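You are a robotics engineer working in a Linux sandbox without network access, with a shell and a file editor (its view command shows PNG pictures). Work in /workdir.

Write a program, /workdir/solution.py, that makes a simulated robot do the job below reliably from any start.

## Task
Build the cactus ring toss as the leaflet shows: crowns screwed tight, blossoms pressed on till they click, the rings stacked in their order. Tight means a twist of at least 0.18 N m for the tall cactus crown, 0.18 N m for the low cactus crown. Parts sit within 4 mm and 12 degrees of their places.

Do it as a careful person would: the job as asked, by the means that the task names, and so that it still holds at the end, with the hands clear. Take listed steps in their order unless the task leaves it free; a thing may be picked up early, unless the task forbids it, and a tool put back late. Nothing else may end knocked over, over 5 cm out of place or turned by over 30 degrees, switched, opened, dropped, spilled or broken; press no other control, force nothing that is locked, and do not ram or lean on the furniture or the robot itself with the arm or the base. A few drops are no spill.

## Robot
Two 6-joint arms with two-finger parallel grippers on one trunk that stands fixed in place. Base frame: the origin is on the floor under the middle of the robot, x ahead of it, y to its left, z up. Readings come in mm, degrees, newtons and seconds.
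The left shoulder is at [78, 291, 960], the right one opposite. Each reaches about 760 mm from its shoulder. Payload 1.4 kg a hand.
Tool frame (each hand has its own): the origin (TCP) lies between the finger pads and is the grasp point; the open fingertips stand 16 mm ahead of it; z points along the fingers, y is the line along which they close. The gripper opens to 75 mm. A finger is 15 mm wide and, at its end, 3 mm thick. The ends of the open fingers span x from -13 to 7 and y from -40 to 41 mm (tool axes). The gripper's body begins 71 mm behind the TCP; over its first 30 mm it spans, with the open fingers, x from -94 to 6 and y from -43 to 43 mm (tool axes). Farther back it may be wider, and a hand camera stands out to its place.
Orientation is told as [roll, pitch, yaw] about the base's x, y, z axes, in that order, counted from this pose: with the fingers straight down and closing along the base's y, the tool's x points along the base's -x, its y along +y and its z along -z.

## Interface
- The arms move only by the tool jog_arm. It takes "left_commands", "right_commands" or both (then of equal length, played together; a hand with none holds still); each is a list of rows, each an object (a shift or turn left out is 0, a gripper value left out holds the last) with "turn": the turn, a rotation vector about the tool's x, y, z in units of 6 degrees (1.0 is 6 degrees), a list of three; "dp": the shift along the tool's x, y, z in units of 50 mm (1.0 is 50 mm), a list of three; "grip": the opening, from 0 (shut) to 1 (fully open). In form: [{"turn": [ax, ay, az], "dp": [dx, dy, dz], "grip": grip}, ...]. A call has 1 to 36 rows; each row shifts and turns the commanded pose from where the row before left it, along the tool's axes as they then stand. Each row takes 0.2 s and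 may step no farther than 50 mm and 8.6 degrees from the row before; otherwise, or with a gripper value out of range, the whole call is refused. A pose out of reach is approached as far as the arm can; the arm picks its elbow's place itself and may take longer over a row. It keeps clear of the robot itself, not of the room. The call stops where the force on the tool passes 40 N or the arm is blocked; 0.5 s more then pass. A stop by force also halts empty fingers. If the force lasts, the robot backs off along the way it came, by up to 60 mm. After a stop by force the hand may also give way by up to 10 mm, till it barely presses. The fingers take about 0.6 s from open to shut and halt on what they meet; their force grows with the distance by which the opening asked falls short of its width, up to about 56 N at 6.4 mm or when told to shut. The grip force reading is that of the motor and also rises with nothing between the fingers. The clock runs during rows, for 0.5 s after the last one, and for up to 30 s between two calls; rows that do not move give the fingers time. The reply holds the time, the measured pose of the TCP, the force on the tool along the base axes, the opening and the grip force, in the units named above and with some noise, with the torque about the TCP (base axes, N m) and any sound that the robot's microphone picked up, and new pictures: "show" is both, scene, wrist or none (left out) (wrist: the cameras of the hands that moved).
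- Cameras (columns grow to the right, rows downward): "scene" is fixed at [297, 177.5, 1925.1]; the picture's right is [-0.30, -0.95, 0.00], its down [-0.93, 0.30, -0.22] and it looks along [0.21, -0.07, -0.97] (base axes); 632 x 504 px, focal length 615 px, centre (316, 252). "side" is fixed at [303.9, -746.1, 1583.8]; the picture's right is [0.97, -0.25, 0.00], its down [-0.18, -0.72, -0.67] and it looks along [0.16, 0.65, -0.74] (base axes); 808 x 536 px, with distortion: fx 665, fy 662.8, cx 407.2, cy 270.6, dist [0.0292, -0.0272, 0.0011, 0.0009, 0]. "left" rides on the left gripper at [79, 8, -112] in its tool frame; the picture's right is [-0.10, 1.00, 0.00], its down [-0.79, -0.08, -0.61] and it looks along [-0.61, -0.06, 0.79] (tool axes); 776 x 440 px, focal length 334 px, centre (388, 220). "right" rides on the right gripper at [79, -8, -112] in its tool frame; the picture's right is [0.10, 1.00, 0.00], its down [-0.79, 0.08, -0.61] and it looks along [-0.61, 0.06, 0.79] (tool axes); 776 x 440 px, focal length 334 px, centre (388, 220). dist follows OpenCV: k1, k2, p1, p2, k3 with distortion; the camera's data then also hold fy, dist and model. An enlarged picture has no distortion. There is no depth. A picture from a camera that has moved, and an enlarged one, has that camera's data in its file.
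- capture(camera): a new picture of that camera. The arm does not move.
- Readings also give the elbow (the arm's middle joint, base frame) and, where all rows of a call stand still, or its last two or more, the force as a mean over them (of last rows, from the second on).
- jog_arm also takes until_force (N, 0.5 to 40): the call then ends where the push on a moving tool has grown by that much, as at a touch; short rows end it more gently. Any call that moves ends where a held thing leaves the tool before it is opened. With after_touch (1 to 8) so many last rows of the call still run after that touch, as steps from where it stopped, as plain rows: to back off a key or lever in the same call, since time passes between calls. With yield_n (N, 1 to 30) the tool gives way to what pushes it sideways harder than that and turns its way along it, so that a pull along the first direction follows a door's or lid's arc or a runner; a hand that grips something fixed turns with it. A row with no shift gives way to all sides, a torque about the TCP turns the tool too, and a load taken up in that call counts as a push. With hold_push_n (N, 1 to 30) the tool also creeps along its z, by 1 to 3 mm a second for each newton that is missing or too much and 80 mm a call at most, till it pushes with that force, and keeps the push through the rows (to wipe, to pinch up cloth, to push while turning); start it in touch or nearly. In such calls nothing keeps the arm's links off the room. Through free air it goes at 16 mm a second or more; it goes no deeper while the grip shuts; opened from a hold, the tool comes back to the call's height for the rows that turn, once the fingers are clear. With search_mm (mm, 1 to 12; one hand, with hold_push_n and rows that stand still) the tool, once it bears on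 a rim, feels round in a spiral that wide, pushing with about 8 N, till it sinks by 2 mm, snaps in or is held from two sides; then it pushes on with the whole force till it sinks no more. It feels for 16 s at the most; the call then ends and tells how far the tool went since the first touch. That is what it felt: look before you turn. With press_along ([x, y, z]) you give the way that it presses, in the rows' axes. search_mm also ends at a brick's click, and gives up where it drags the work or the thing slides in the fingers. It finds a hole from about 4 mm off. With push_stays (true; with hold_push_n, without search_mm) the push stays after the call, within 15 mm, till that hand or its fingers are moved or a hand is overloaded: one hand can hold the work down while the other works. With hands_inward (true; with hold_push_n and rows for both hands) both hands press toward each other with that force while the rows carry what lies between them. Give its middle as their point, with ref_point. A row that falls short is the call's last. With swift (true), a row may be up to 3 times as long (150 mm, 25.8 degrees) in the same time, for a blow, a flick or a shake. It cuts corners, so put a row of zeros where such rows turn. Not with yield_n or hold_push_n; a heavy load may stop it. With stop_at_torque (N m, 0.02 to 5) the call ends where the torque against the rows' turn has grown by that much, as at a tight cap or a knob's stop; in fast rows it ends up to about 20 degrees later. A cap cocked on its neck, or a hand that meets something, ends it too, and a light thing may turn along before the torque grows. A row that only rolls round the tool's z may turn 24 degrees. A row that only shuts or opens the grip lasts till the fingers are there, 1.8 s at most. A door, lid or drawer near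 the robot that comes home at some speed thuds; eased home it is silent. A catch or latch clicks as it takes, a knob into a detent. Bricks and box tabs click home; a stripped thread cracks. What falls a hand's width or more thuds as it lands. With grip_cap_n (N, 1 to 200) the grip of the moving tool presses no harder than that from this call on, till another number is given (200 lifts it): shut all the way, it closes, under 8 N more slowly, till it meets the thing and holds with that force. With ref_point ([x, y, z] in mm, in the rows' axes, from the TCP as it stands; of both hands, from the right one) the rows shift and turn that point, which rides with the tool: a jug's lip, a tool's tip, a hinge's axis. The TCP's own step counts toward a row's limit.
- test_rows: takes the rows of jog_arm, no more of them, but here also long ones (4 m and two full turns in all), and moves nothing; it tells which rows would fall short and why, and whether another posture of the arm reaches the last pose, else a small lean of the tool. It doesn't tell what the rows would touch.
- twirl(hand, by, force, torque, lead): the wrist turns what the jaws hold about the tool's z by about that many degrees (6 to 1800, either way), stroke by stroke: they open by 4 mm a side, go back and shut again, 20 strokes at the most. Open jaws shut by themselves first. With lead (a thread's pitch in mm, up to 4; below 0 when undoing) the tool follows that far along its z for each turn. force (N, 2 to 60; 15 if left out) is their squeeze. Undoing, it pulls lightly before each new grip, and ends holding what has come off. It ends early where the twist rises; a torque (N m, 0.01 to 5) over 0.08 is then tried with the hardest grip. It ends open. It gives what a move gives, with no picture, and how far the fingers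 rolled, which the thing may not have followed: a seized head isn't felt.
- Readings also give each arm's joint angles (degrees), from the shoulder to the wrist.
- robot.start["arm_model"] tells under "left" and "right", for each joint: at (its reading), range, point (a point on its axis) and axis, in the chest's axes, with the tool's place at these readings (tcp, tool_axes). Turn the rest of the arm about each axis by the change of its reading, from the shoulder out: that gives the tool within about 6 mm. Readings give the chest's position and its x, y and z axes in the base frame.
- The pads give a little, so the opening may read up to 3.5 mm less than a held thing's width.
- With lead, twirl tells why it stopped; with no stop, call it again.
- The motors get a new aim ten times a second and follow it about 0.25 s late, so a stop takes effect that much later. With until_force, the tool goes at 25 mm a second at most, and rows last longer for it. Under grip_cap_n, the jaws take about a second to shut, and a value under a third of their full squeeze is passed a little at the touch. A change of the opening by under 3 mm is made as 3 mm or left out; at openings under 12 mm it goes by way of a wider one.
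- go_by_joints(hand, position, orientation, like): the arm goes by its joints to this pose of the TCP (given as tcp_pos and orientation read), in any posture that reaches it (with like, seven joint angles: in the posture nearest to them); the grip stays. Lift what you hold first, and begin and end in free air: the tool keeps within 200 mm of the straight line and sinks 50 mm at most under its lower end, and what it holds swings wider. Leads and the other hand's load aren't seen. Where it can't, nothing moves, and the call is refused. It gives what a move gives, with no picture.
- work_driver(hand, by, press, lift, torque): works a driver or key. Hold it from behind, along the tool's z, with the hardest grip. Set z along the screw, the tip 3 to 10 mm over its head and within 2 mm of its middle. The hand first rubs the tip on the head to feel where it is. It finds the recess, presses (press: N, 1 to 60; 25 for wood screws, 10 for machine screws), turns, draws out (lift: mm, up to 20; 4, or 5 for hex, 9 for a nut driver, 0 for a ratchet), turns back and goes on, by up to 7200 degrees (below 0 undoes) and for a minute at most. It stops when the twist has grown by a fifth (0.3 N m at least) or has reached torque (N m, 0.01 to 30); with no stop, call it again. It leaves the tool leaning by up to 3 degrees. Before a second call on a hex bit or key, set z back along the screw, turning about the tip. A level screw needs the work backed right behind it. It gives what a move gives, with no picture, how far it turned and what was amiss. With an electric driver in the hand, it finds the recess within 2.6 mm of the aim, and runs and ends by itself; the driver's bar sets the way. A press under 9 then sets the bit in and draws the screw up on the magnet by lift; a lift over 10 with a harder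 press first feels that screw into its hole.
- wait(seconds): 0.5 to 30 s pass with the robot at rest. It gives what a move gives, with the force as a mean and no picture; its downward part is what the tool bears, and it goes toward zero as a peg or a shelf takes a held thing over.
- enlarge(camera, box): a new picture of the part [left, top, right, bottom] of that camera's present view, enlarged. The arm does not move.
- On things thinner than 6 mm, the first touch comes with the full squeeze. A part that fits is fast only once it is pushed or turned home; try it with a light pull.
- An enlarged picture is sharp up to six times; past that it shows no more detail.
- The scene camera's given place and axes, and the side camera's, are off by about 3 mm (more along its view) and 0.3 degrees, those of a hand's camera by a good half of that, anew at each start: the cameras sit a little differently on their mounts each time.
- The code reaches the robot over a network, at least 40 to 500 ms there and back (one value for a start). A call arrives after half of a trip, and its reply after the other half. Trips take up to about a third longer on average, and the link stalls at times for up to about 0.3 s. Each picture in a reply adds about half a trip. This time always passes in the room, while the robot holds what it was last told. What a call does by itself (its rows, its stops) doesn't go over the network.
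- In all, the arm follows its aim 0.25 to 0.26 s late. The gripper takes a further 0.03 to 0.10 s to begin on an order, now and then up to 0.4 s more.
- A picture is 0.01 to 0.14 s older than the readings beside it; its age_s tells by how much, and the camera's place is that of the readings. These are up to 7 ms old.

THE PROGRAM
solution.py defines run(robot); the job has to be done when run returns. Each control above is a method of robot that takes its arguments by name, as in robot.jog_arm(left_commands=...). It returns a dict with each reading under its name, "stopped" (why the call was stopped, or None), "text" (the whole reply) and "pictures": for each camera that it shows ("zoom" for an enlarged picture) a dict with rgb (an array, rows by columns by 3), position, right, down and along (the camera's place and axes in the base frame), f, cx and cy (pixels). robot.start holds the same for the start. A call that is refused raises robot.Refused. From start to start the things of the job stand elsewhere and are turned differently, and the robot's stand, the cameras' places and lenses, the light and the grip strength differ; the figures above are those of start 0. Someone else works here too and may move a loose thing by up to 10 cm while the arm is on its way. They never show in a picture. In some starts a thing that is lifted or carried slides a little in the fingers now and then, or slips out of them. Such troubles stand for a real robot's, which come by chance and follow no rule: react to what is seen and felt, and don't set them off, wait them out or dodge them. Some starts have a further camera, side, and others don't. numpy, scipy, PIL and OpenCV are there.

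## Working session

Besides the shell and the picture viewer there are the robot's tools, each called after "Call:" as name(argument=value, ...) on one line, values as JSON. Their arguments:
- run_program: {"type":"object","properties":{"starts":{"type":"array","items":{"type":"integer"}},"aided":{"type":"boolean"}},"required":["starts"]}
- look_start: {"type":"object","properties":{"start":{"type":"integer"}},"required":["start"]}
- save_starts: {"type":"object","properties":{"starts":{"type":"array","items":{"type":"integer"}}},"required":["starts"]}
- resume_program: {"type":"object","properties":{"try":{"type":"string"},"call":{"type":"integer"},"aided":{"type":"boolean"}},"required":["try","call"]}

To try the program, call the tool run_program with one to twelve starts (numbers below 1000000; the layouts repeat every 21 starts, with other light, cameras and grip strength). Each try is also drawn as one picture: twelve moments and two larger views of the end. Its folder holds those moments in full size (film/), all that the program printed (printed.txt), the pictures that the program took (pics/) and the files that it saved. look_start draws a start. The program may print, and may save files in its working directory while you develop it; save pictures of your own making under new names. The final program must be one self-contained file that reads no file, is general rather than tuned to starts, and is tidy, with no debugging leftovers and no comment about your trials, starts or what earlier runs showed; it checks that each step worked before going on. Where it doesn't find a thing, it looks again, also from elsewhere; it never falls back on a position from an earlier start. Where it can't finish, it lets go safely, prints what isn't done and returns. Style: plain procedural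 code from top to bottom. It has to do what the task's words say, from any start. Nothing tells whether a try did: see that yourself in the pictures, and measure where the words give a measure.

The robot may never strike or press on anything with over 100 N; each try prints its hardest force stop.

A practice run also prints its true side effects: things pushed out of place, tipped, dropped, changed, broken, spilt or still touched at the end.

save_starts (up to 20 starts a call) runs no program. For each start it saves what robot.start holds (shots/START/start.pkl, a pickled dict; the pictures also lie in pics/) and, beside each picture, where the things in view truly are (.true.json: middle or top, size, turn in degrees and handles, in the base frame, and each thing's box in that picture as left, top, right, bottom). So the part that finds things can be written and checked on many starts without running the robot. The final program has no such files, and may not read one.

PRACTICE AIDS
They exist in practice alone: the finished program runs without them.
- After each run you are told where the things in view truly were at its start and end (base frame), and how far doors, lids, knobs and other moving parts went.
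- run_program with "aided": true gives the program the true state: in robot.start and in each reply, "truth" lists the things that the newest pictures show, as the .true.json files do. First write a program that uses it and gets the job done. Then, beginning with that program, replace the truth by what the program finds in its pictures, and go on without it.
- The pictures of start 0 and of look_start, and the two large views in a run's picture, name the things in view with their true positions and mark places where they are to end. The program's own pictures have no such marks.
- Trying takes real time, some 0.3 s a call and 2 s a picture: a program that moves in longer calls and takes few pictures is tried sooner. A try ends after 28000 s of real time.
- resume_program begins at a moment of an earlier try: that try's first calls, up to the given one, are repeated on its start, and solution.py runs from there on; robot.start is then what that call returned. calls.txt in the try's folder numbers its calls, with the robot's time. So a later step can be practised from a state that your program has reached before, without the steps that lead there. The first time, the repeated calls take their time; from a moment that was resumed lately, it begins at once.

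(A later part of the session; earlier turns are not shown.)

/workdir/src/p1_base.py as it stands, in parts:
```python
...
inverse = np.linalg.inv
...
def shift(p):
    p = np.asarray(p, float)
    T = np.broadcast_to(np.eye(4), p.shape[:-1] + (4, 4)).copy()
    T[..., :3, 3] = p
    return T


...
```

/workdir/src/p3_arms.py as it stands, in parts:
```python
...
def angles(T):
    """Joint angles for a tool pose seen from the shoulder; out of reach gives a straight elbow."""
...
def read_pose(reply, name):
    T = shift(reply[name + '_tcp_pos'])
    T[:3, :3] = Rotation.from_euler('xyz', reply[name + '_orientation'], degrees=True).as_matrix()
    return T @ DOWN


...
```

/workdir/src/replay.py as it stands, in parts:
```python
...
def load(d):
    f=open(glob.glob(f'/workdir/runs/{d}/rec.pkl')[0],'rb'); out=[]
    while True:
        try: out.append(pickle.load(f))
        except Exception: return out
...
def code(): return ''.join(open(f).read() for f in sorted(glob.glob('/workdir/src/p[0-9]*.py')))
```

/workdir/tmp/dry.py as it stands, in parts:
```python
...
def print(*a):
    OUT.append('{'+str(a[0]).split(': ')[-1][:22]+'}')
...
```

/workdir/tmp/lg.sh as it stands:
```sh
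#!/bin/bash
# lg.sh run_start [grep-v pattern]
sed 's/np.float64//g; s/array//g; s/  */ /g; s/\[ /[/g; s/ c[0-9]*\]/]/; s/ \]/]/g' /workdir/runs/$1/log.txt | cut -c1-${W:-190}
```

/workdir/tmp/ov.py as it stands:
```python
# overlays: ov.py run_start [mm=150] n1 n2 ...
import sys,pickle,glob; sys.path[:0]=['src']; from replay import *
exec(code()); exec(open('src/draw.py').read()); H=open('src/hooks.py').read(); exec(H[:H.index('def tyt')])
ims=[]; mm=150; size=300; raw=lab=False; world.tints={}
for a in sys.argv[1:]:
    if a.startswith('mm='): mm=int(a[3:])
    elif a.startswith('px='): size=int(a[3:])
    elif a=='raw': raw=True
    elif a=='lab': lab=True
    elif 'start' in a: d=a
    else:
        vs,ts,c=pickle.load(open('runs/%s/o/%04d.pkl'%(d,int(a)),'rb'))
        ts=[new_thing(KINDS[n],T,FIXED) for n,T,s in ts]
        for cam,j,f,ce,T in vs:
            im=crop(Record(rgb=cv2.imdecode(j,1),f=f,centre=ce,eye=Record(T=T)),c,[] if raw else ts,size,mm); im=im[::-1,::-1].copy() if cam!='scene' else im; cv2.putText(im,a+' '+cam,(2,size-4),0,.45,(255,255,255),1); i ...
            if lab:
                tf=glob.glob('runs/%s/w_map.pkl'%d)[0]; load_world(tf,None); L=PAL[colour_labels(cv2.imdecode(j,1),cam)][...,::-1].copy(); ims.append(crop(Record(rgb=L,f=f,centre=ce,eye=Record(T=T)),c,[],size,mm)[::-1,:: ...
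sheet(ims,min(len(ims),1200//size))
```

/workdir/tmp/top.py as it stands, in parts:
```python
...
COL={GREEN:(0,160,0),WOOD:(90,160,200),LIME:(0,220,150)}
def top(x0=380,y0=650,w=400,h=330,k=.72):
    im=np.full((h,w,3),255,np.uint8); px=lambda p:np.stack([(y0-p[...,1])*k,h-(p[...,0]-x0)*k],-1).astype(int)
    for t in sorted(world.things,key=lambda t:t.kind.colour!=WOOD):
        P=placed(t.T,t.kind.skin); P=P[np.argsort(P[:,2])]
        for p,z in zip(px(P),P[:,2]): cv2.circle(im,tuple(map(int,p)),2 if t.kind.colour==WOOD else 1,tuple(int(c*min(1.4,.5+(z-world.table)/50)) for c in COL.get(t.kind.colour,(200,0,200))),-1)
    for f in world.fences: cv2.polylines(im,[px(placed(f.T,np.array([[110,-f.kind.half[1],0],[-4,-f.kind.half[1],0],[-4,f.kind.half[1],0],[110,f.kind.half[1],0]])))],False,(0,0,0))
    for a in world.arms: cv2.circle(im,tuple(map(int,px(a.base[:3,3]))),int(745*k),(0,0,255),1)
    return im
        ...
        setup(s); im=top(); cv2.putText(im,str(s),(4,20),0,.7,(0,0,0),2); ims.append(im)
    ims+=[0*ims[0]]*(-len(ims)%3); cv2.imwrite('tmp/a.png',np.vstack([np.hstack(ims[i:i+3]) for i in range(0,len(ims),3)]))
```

```bash
cd /workdir; cat > tmp/cmd.py <<'EOF'
import sys; sys.path[:0]=['src']; from replay import *
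exec(code())
def track(d):
    L=load(d); st=L[0][2]; C={h:read_pose(st,h) for h in('left','right')}; S={'left':shift([60,300,960]),'right':shift([60,-300,960])}; out=[]
    for n,(name,kw,r) in enumerate(L):
        if 'refused' in r: continue
        if name=='go_by_joints':
            h=kw['hand']; C[h]=read_pose({h+'_tcp_pos':kw['position'],h+'_orientation':kw['orientation']},h)
        if name!='jog_arm': continue
        for h in C:
            rows=kw.get(h+'_commands')
            if not rows: continue
            Q=[angles(inverse(S[h])@C[h])]
            for row in rows:
                M=shift(np.array(row.get('dp',[0,0,0]))*50); M[:3,:3]=Rotation.from_rotvec(np.array(row.get('turn',[0,0,0]))*6,degrees=True).as_matrix(); C[h]=C[h]@M; Q.append(angles(inverse(S[h])@C[h]))
            m=angles(inverse(S[h])@read_pose(r,h)); out.append((n,h,len(rows),np.array(Q),m,r['stopped']))
        if r['stopped']: C={h:read_pose(r,h) for h in C}
    return out
if __name__=='__main__':
  for d in sys.argv[1:]:
    for n,h,k,Q,m,st in track(d):
        e=m-Q[-1]
        if k>12 and not st and np.abs(e[1:4]).max()>1.3 and k!=23 and k!=36: print(d,n,h,k,'cmd',Q[-1],'err',e,'last',Q[-1]-Q[-4],'maxv',np.abs(np.diff(Q,axis=0)).max(0)[1:4])
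EOF
python tmp/cmd.py 024_start{3,10,23,28,33,35} | tr -s ' ' | cut -c1-190 | head -40
```

```text
024_start3 126 left 24 cmd [-26.7 68.4 47.5 29.6 -1. -5.4] err [ 0.1 0.3 -0.3 -1.3 0.3 0.3] last [-0.7 -1.2 0.3 -0.1 -1.7 -1.8] maxv [1.9 1.7 2.6]
024_start3 140 left 26 cmd [ 4.4 62.9 53.3 28.2 13.7 20.2] err [-0.1 -1.3 1.3 -1. -0.3 -0.4] last [ 0.5 13.7 -21.2 8.3 -0.3 -0.2] maxv [ 7.2 11.2 4.3]
024_start3 189 left 24 cmd [-15.6 33.6 113. -38.7 -16.7 -4.9] err [ 0.4 0.3 -0.4 -1.7 0.7 -0.2] last [-1.4 -1.4 0.5 1.5 -4.2 -1.6] maxv [2.5 1. 1.1]
024_start3 329 left 18 cmd [-18.1 57.7 33.7 52.5 11.1 15.1] err [ 0.2 0.4 -1.7 0.9 0.5 0.3] last [ 0. 14.3 -21.7 7.4 0. 0. ] maxv [6. 9.1 3.1]
024_start3 380 right 31 cmd [39.6 67.9 30. 16.1 0.4 3.1] err [-0.3 -1.4 -1.6 -1.3 -0.2 -0.3] last [ -0.1 14.5 -14.1 -0.4 -0.2 -0.1] maxv [7.6 7.4 5.3]
024_start3 421 right 32 cmd [ 23.2 41.6 50.5 45.6 -33.8 -34.2] err [-0.3 -1.2 1.4 -0.3 0.4 0.4] last [ 2.6 1.1 -1.1 -1. -1. -1. ] maxv [1.9 1.8 1.7]
024_start3 472 left 18 cmd [-9.8 48.9 61.3 33.3 26.9 32.8] err [-0.2 -0.3 1. -1.5 -0.6 -0.4] last [ 1.1 2.6 -5.1 5.5 5.5 7.8] maxv [2.5 3.6 3.9]
024_start3 480 left 18 cmd [-9.8 48.9 61.3 33.3 26.9 32.8] err [-0.2 -0.8 1.1 -1.7 -0.8 -1.2] last [ 1.1 2.6 -5.1 5.5 5.5 7.8] maxv [2.5 3.6 3.9]
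024_start3 484 left 27 cmd [-9.8 48.9 61.3 33.3 26.9 32.8] err [-0.2 -1. 1.5 -2. -0.7 -1.4] last [ 0.4 1.1 -2.1 2.3 2. 3. ] maxv [2.1 1.9 2.1]
024_start3 737 left 32 cmd [-51.9 25.3 134.1 -28.9 -4. -4. ] err [ 0.1 -0.7 -0.5 2. -0. 0.1] last [-8.6 6.4 -0.7 -5.8 -6.3 -5.9] maxv [3.2 3.1 6.2]
024_start10 84 right 24 cmd [41.3 51.1 70. 8. -2.5 -4.1] err [ 0.4 -1.1 0.4 -2.1 0.4 0.3] last [-1.3 0.6 -0.9 0.5 -3.5 -2.6] maxv [2.8 1.1 1.6]
024_start10 96 right 24 cmd [ 41.4 61.3 77.1 -10.3 -2.6 -4.1] err [ 0.3 -1.3 0.3 -2.8 0.4 0.6] last [-1.1 0.5 -0.9 0.6 -2.4 -1.7] maxv [1.8 1. 2.1]
024_start10 99 right 24 cmd [ 41.4 61.5 77.1 -10.5 -2.6 -4.1] err [ 0.4 -1.4 0.1 -2.4 0.6 0.6] last [-1.1 0.5 -0.9 0.6 -2.4 -1.7] maxv [1.7 1. 2. ]
024_start10 188 left 35 cmd [58.4 5.4 85.5 78.6 1. 3.3] err [-0.2 1.3 -0.3 -0.1 -0.3 0. ] last [ 3.3 -1. 0. 1.2 0.1 0. ] maxv [1.6 0.4 2.1]
024_start10 241 left 27 cmd [58.4 5.4 85.1 78.6 1. 3.3] err [-0.1 1.4 -0.6 0.1 -0.5 -0.2] last [ 5.3 -1.8 -5.5 9.2 0.7 1.1] maxv [ 5.7 10.2 7.9]
024_start10 276 left 24 cmd [-47.6 55.8 106.7 -68.1 -40.8 -3.7] err [ 0.2 -1.2 1. -1.4 1.7 -0.1] last [-1.1 2.3 -2.8 2.3 -3.9 -0.7] maxv [2.7 1.9 1.4]
024_start10 319 right 24 cmd [ 35.7 63.9 41.5 34.5 -30.4 -28.8] err [ 0.4 -2. 1.5 -1.3 0.5 0.5] last [-1.1 4.3 -6.3 4.8 -3. -3.1] maxv [2.5 4.3 3.4]
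024_start10 331 right 24 cmd [ 35.1 64.1 54.9 18.5 -32.3 -27. ] err [ 0.4 -1.7 1.2 -2.6 0.1 0.2] last [-0.9 3.1 -3.8 3.1 -2.1 -2. ] maxv [2.1 2.1 2.7]
024_start10 393 right 33 cmd [50. 47.8 66.8 14.3 50.4 32.9] err [-0.3 -1.6 1.8 -0.5 -0.8 -0.7] last [ 4.1 5.1 -4.1 -2.9 6.1 4. ] maxv [5.6 4.4 3.1]
024_start10 413 right 24 cmd [49.4 47.6 76. 5.2 48.6 31.7] err [ 0.2 0.7 0.5 -1.9 0.4 0.3] last [-1.3 -2.4 3. -4.8 -3.5 -4. ] maxv [2.1 3.1 4.4]
024_start10 436 right 22 cmd [ 61. 58.1 62.3 42.2 -8.7 -23.5] err [-0.3 -1.4 1.3 -0.5 0.4 0.3] last [ 3.8 8.1 -9.9 2.4 -1.4 -4.2] maxv [6.9 8.4 2. ]
024_start10 455 left 31 cmd [-18.5 19.9 118.2 -17.2 8.1 3.4] err [ 0.1 -0.9 -0.6 1.5 0.1 -0. ] last [ -0.7 6.6 6.9 -11.1 -0.8 -0.5] maxv [2.8 3.2 6.8]
024_start10 456 right 34 cmd [43.5 21.3 95.8 14.4 0.3 0.6] err [-0.4 -1.3 -0.2 0.4 -0.3 -0.4] last [ 3. 0.4 0.3 -1.9 -0. 0.1] maxv [0.7 1. 3.2]
024_start10 515 left 18 cmd [-28. 40.6 74.1 44.4 -32.1 -54. ] err [ 0.3 -1.5 1.4 -0.6 0.4 0.4] last [ -0.8 3.3 -6.1 7.9 -4.2 -10.6] maxv [2.2 3.4 4.5]
024_start10 517 left 19 cmd [-16.8 34.2 86.6 27.9 18.1 25.8] err [ 0. -1.4 0.7 -0.1 -0.9 -0.7] last [ 1. 1.3 -2.4 3.2 4.7 7.5] maxv [2.3 3.1 4.1]
024_start10 523 left 18 cmd [-28. 40.6 74.1 44.4 -32.1 -54. ] err [ 0.4 -1.3 1. -0.3 0.4 0.6] last [ -0.8 3.3 -6.2 7.9 -4.3 -10.6] maxv [2.2 3.4 4.5]
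024_start10 530 left 18 cmd [-27.8 40.8 74.3 44.1 -32.1 -53.9] err [ 0.2 -1.4 1.2 -0.4 0.3 0.4] last [ -0.8 3.3 -6.1 7.9 -4.3 -10.6] maxv [2.2 3.4 4.5]
024_start10 532 left 19 cmd [-16.7 34.4 86.7 27.7 18.1 25.8] err [-0.1 -1.4 0.9 -0.5 -0.7 -0.7] last [ 1. 1.3 -2.4 3.2 4.7 7.5] maxv [2.3 3.1 4.1]
024_start10 534 left 18 cmd [-27.8 40.8 74.3 44.1 -32.1 -53.9] err [ 0.3 -1.5 1.4 -0.6 0.4 0.3] last [ -0.8 3.3 -6.2 7.9 -4.3 -10.7] maxv [2.2 3.4 4.5]
024_start10 536 left 28 cmd [-16.7 34.4 86.7 27.7 18.1 25.8] err [ 0.1 -1.5 1. -0.5 -0.6 -0.7] last [ 0.4 0.6 -1.1 1.4 1.8 3. ] maxv [1.9 1.7 2.2]
024_start10 538 left 18 cmd [-27.8 40.8 74.3 44.1 -32.1 -53.9] err [ 0.4 -1.7 1.8 -0.8 0.5 0.4] last [ -0.8 3.3 -6.2 7.9 -4.3 -10.6] maxv [2.2 3.4 4.5]
024_start10 614 right 24 cmd [ 41.7 44.7 99.3 -17.1 34.5 22.1] err [-0.3 -1.1 0.4 -2.2 -0.4 -0.2] last [ 0.7 0.4 -0.7 0.6 0.9 0.6] maxv [2.6 0.7 1.6]
024_start10 631 left 13 cmd [-37.1 54.5 62.8 36.9 -26.6 -43.3] err [-0.2 -0.4 -1.5 1.3 -0.5 -0.7] last [ 0.1 0.8 0.2 -1.1 -0. 0.1] maxv [0.7 1.1 1.3]
024_start10 920 left 32 cmd [-48.1 68. 45.1 29.7 -35. -39.4] err [ 0.3 -1.4 1.8 0.1 0.7 0.2] last [ -0.1 14.7 -14.5 -0.1 0.1 -0.1] maxv [7.7 7.6 7.7]
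024_start10 956 left 29 cmd [-36.6 25.4 103.4 3.6 11.6 9.2] err [ 0.5 -0.7 0. 1.3 -0.3 -0.5] last [-3.5 1.5 -1.7 -4.3 2.1 1.7] maxv [1.4 2.7 4.4]
024_start10 992 right 18 cmd [21.5 65.1 35.8 74.2 10.4 64.6] err [-0.1 -1.8 2. -0.7 -0.4 -0.4] last [ 0. 15. -28.1 13. 0. 0. ] maxv [ 6.3 11.8 5.5]
024_start10 1066 left 31 cmd [-29.8 30.8 94.2 13.3 26.8 25.9] err [ 0.3 -1.3 1.2 0.1 -0.6 -0.4] last [-1.8 1.8 -2.4 -2. 3.4 3.3] maxv [1.9 2.7 4.4]
024_start23 82 left 24 cmd [-23. 46.3 87.3 -3.2 -5.3 -9.2] err [ 0.1 -1.3 0.5 -2.2 0.4 0.6] last [-0.8 0.2 -0.4 1.3 -2.2 -1.5] maxv [3.1 1.9 4.1]
024_start23 265 right 27 cmd [ 9.3 20.2 136.2 -16. -15.4 -14.2] err [-0.2 -0.8 -0.7 1.4 -0.2 -0.7] last [ 9. 5.8 1.3 -10.1 5.2 7.9] maxv [2.9 3.9 6.3]
024_start23 271 right 21 cmd [39.8 74. 19.5 44. 18.7 11.7] err [-0.6 -3.3 2.6 -2.8 0.2 -0.6] last [ 2.2 4.9 -3.6 4.2 1.5 1.4] maxv [ 5.9 11. 5.7]
```

```bash
cd /workdir; W=150 tmp/lg.sh 024_start10 | grep -B3 -A3 'is not where'; W=150 tmp/lg.sh 024_start23 | grep -B7 -A2 'blossom is not where'; W=150 tmp/lg.sh 024_start35 | grep -B6 -A4 'not seen in'; python tmp/ov.py mm=150 px=240 024_start10 240 024_start23 850 024_start35 629
```

```text
[235 t495] survey 1 things 17 board (([524.2, 13.4]), (-90.1)) [('cactus arm', (0.46))]
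[237 t495] take left cactus arm [601.7 291.7 760.8] y-47 t40 s-16 -> GOAL [524.2 -1.6 790.8] y-0 t42 s-0 cost 4.5
[240 t505] fit eyes [2.7 -3.1 -1.8 -0.3 0.1 -0.] cactus arm 0.45
[240 t505] cactus arm: the cactus arm is not where it was
[242 t513] survey 1 things 16 board (([524.3, 13.4]), (-90.0)) []
[243 t513] take left cactus arm [418.6 464.7 739.2] y-64 t1 s-1 -> GOAL [524.3 -1.6 790.8] y-8 t90 s-0 cost 6.3
[246 t519] fit eyes [0.8 0.1 -0.1 -0. 0. 0.] cactus arm 0.98
[837 t1829] sight slip [1.1 0.2 0. -0.6 3.9 0.7] part-board [-108.2 1.5 221.4] up [3.5 -2.2] ['0.00', '0.00']
[837 t1829] pink blossom: the board is not where it was
[840 t1841] fit eyes [0.3 0. -0.3 -0. -0. -0.1] pink blossom 0.81
[840 t1841] sight slip [0.8 -1.6 1.3 1.9 5. -2.5] part-board [-131.8 -141.2 41.4] up [5.9 0.1] 
[847 t1856] survey 2 things 17 board (([600.7, -10.9]), (-90.2)) [('short trunk', (0.8))]
[847 t1856] take left pink blossom [458.2 122.4 723.1] y-15 t42 s0 -> GOAL [601.1 94.6 914.1] y-15 t42 s0 cost 4.4
[850 t1864] fit eyes [0.6 0.6 -1. 0. -0. -0.] pink blossom 0.50
[850 t1864] pink blossom: the pink blossom is not where it was
[853 t1871] survey 2 things 17 board (([600.7, -10.8]), (-90.2)) [('short trunk', (0.8))]
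[853 t1871] take left pink blossom [433.1 63.1 723.1] y-30 t36 s-0 -> GOAL [601.1 94.7 914.1] y-15 t36 s0 cost 4.5
[613 t1286] STEP 13 white ring
[616 t1301] survey 1 things 17 board (([501.1, -129.9]), (-87.4)) [('pink blossom', (0.79))]
[617 t1301] take right white ring [518. -401.1 722.3] y-1 t42 s-0 -> GOAL [507. -259.8 765.2] y18 t42 s0 cost 3.9
[620 t1308] fit eyes [-1.5 -0.4 1.1 0. -0. 0.1] white ring 0.98
[625 t1319] held 56.4
[629 t1330] fit eyes [-1. -0.5 0.6 0. -0.1 0.] [1.2 0.1 -0.7 -0.3 0. 0.1] white ring 0.39
[629 t1330] white ring: the white ring is not seen in the fingers as it should be
[632 t1343] fit eyes [-1.4 0.2 1. 0. -0.1 0.1] white ring 0.77
[632 t1343] sight slip [0.3 -0.2 -0.6 -0.6 0.4 0.5] part-board [264.7 -34. 46.3] up [0.1 -0.8] 
[638 t1355] survey 1 things 17 board (([501.1, -129.9]), (-87.4)) [('pink blossom', (0.79))]
[639 t1355] take right white ring [480. -400. 722.7] y-9 t42 s0 -> GOAL [507. -259.8 765.2] y18 t42 s0 cost 3.5
```

View /workdir/tmp/a.png

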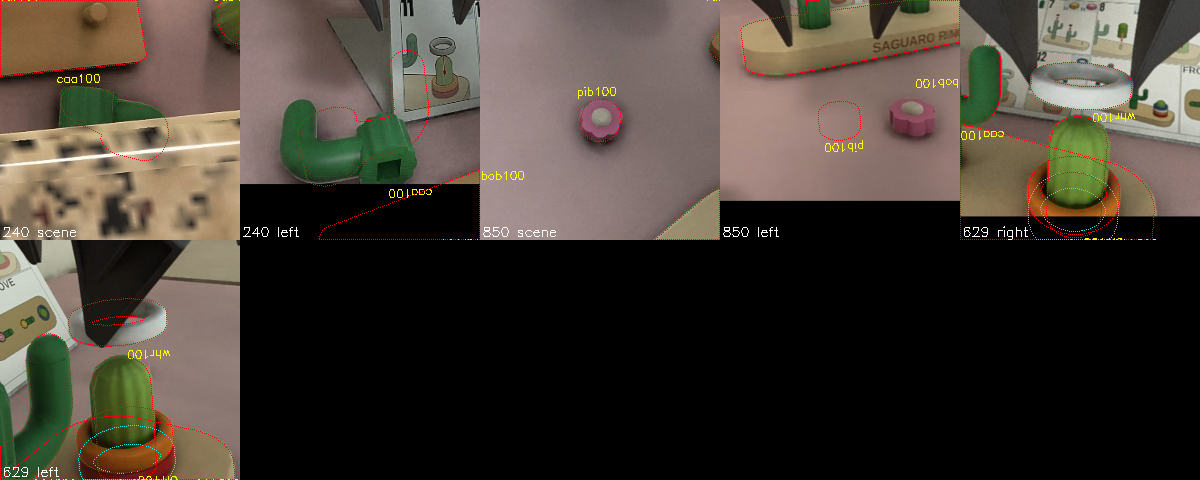

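```bash
cd /workdir; for s in 3 10 23 28 33 35; do cp runs/024_start$s/w_map.pkl maps/$((s%21))_024.pkl; done; sed -i 's/def top(x0=380,y0=650,w=400,h=330,k=.72)/def top(x0=170,y0=620,w=310,h=330,k=.5)/; s/%3/%4/; s/i:i+3/i:i+4/; s/len(ims),3/len(ims),4/' tmp/top.py; python tmp/top.py 0 1 4 5 6 8 9 11 12 14 16 17
```

```text
(no output)
```

View /workdir/tmp/a.png

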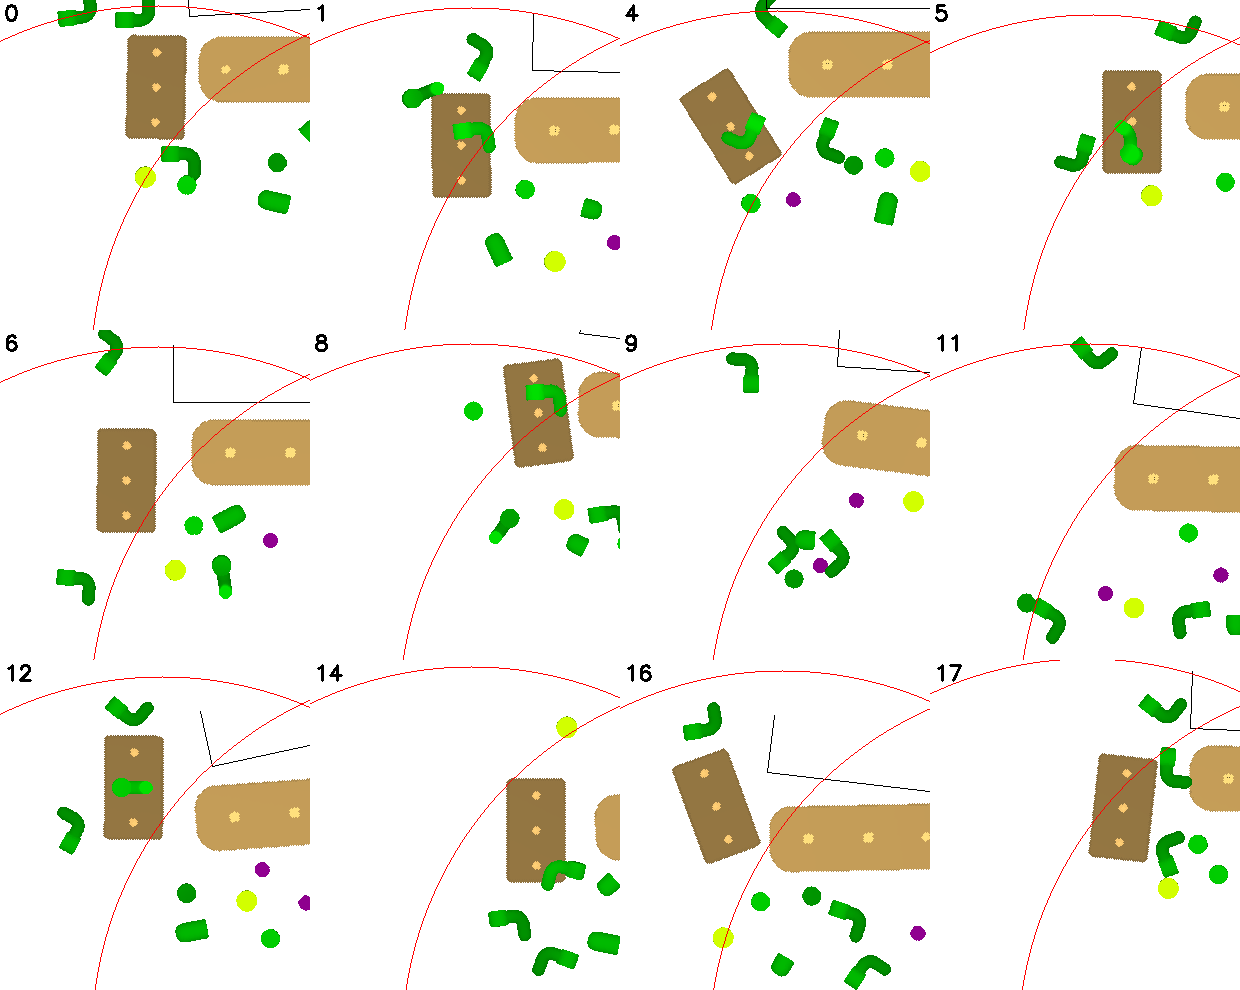

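```bash
cd /workdir; sed -n '/^def merit/,$p' src/p2_vision.py; sed -n '/^def graze/,/^def matches/p' src/p2_vision.py
```

```text
def merit(thing):
    """A small model can hide inside a big thing's outline, so size counts too."""
    return thing.score + thing.kind.radius / 300


def identify(views, view, seed, kinds):
    """The thing of these kinds that best explains the blob at the seed, judged in all the views."""
    def tried(what, T, play):
        thing = new_thing(what, T, play)
        fit(views, [thing], (4, 2.5, 1.5, 1, 0.6), eyes=False)
        thing.score, thing.shown = agreement(views, thing)
        thing.score -= 0.04 * (play is LEANING)
        return thing

    starts = []
    for what in kinds:
        for rest in what.rests:
            level = rest[2, 2] ** 2 > 0.999 and what.name not in ('board', 'rack', 'cactus arm')
            poses = turn(Z, np.arange(0, 360, 360 if level else 10)) @ rest
            starts += [(score + what.radius / 300, what, T) for score, T in guesses(view, seed, what, poses, 4)]
    starts.sort(key=lambda s: -s[0])
    starts = [s for s in starts[:12] if s[0] > max(0.15, starts[0][0] - 0.25)]
    if not starts:
        return None
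    views = best_views(views, new_thing(*starts[0][1:], RESTING))
    found = [tried(what, T, LEVEL if what.colour == WOOD else RESTING) for _, what, T in starts]
    best, limb = max(found, key=merit), KINDS['cactus arm']
    if best.score < 0.88 and best.kind.colour != WOOD:
        found += [tried(t.kind, t.T, LEANING) for t in sorted(found, key=merit)[-3:]]
        if limb in kinds and max(t.score for t in found) < 0.85:
            found += [tried(limb, T, LEANING) for _, T in guesses(view, seed, limb, ANY_WAY, 12)]
    return max(found, key=merit)


def on_table(point):
    """Whether a part could be there: before the robot, within reason, and not on the leaflet."""
    inside = 120 < point[0] < 950 and abs(point[1]) < 750
    return inside and all(fence.kind.solid(*local(fence.T, point)) > 0 for fence in world.fences)


def blobs(view, colour):
    """Points on the table where the view shows this colour and the map has nothing to account for it."""
    mask = ((view.labels == colour) & (explained(view, colour) == 0)).astype(np.uint8)
    mask = cv2.morphologyEx(mask, cv2.MORPH_CLOSE, square(3))
    depth = cv2.distanceTransform(mask, cv2.DIST_L2, 3)
    least, most = (14, 80) if colour == WOOD else (6, 32) if colour in (GREEN, LIME) else (2.5, 17)
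    _, patches, boxes, _ = cv2.connectedComponentsWithStats(mask)
    seeds = []
    for _ in range(60):
        _, width, _, xy = cv2.minMaxLoc(depth)
        if width < 1.3 or len(seeds) > 11:
            break
        point = at_height(view, np.array([xy], float), world.table + 12)[0]
        scale = view.f / norm(point - view.eye.T[:3, 3])
        patch = patches[xy[1], xy[0]]
        if colour == WHITE and not 30 < boxes[patch, 2:4].max() / scale < 130:
            depth[patches == patch] = 0
            continue
        cv2.circle(depth, xy, int(max(2 * width, (100 if colour == WOOD else 30) * scale, 8)), 0, -1)
        around = point + heading(np.arange(0, 360, 10)) * (110 if colour == WOOD else 50)
        whole = colour == WOOD or view is world.overview or np.mean([in_picture(view, p) for p in around]) > 0.85
        if least < width / scale < most and scale > 0.35 and whole and on_table(point):
            if np.mean(seen_labels(view, around) == TABLE) > 0.2 or ground_under(point) > world.table:
                seeds.append(point)
    return seeds


def lacking(colour, sure):
    """The kinds of this colour of which the map holds too few for sure."""
    found = [t.kind for t in world.things if t.score > sure or t.carrier]
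    return [k for k in KINDS.values() if k.colour == colour and found.count(k) < NUMBERS.get(k.name, 1)]


def discover(views, colours=PART_COLOURS):
    """Add to the map what the views show and it lacks."""
    for colour in colours:
        for view in views:
            for seed in blobs(view, colour):
                kinds = lacking(colour, 0.9 if colour == GREEN else 0.7)
                near = [t for t in world.things if t.kind.colour == colour]
                if kinds and all(graze(t, view.eye.T[:3, 3], rays(view, pixels(view, seed[None])))[0] > 2 for t in near):
                    thing = identify(views, view, seed, kinds)
                    if thing and thing.score > (0.4 if colour == GREEN else 0.55) and thing.shown > 0.45:
                        admit(thing)


def admit(thing):
    """Put a thing on the map, unless a better one fills its room or is the only one of its kind."""
    def clash(other):
        same = other.kind is thing.kind and thing.kind.colour != GREEN
        return same or np.mean(other.kind.shape(*local(other.T, placed(thing.T, thing.kind.probes)).T) < -2) > 0.15

    rivals = [t for t in world.things if clash(t)]
    if all(not t.carrier and merit(t) < merit(thing) for t in rivals):
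        world.things = [t for t in world.things if t not in rivals] + [thing]
        if thing.kind.name == 'board':
            world.board = thing


def graze(thing, origin, directions):
    """By how much each ray misses the thing (below 0: cuts into it), and where it comes nearest."""
    what = thing.kind
    start, d = local(thing.T, origin), directions @ thing.T[:3, :3]
    along = d @ (what.middle - start)
    offsets = np.linspace(-what.radius, what.radius, 40 if what.colour == WOOD else 14)
    for _ in range(4):
        tried = along[:, None] + offsets
        distance = what.shape(*(start[i] + tried * d[:, i:i + 1] for i in range(3)))
        best = np.arange(len(d)), distance.argmin(1)
        along, offsets = tried[best], np.linspace(-1, 1, 7) * (offsets[1] - offsets[0])
    return distance[best], start + along[:, None] * d


def matches(view, things, gate):
```

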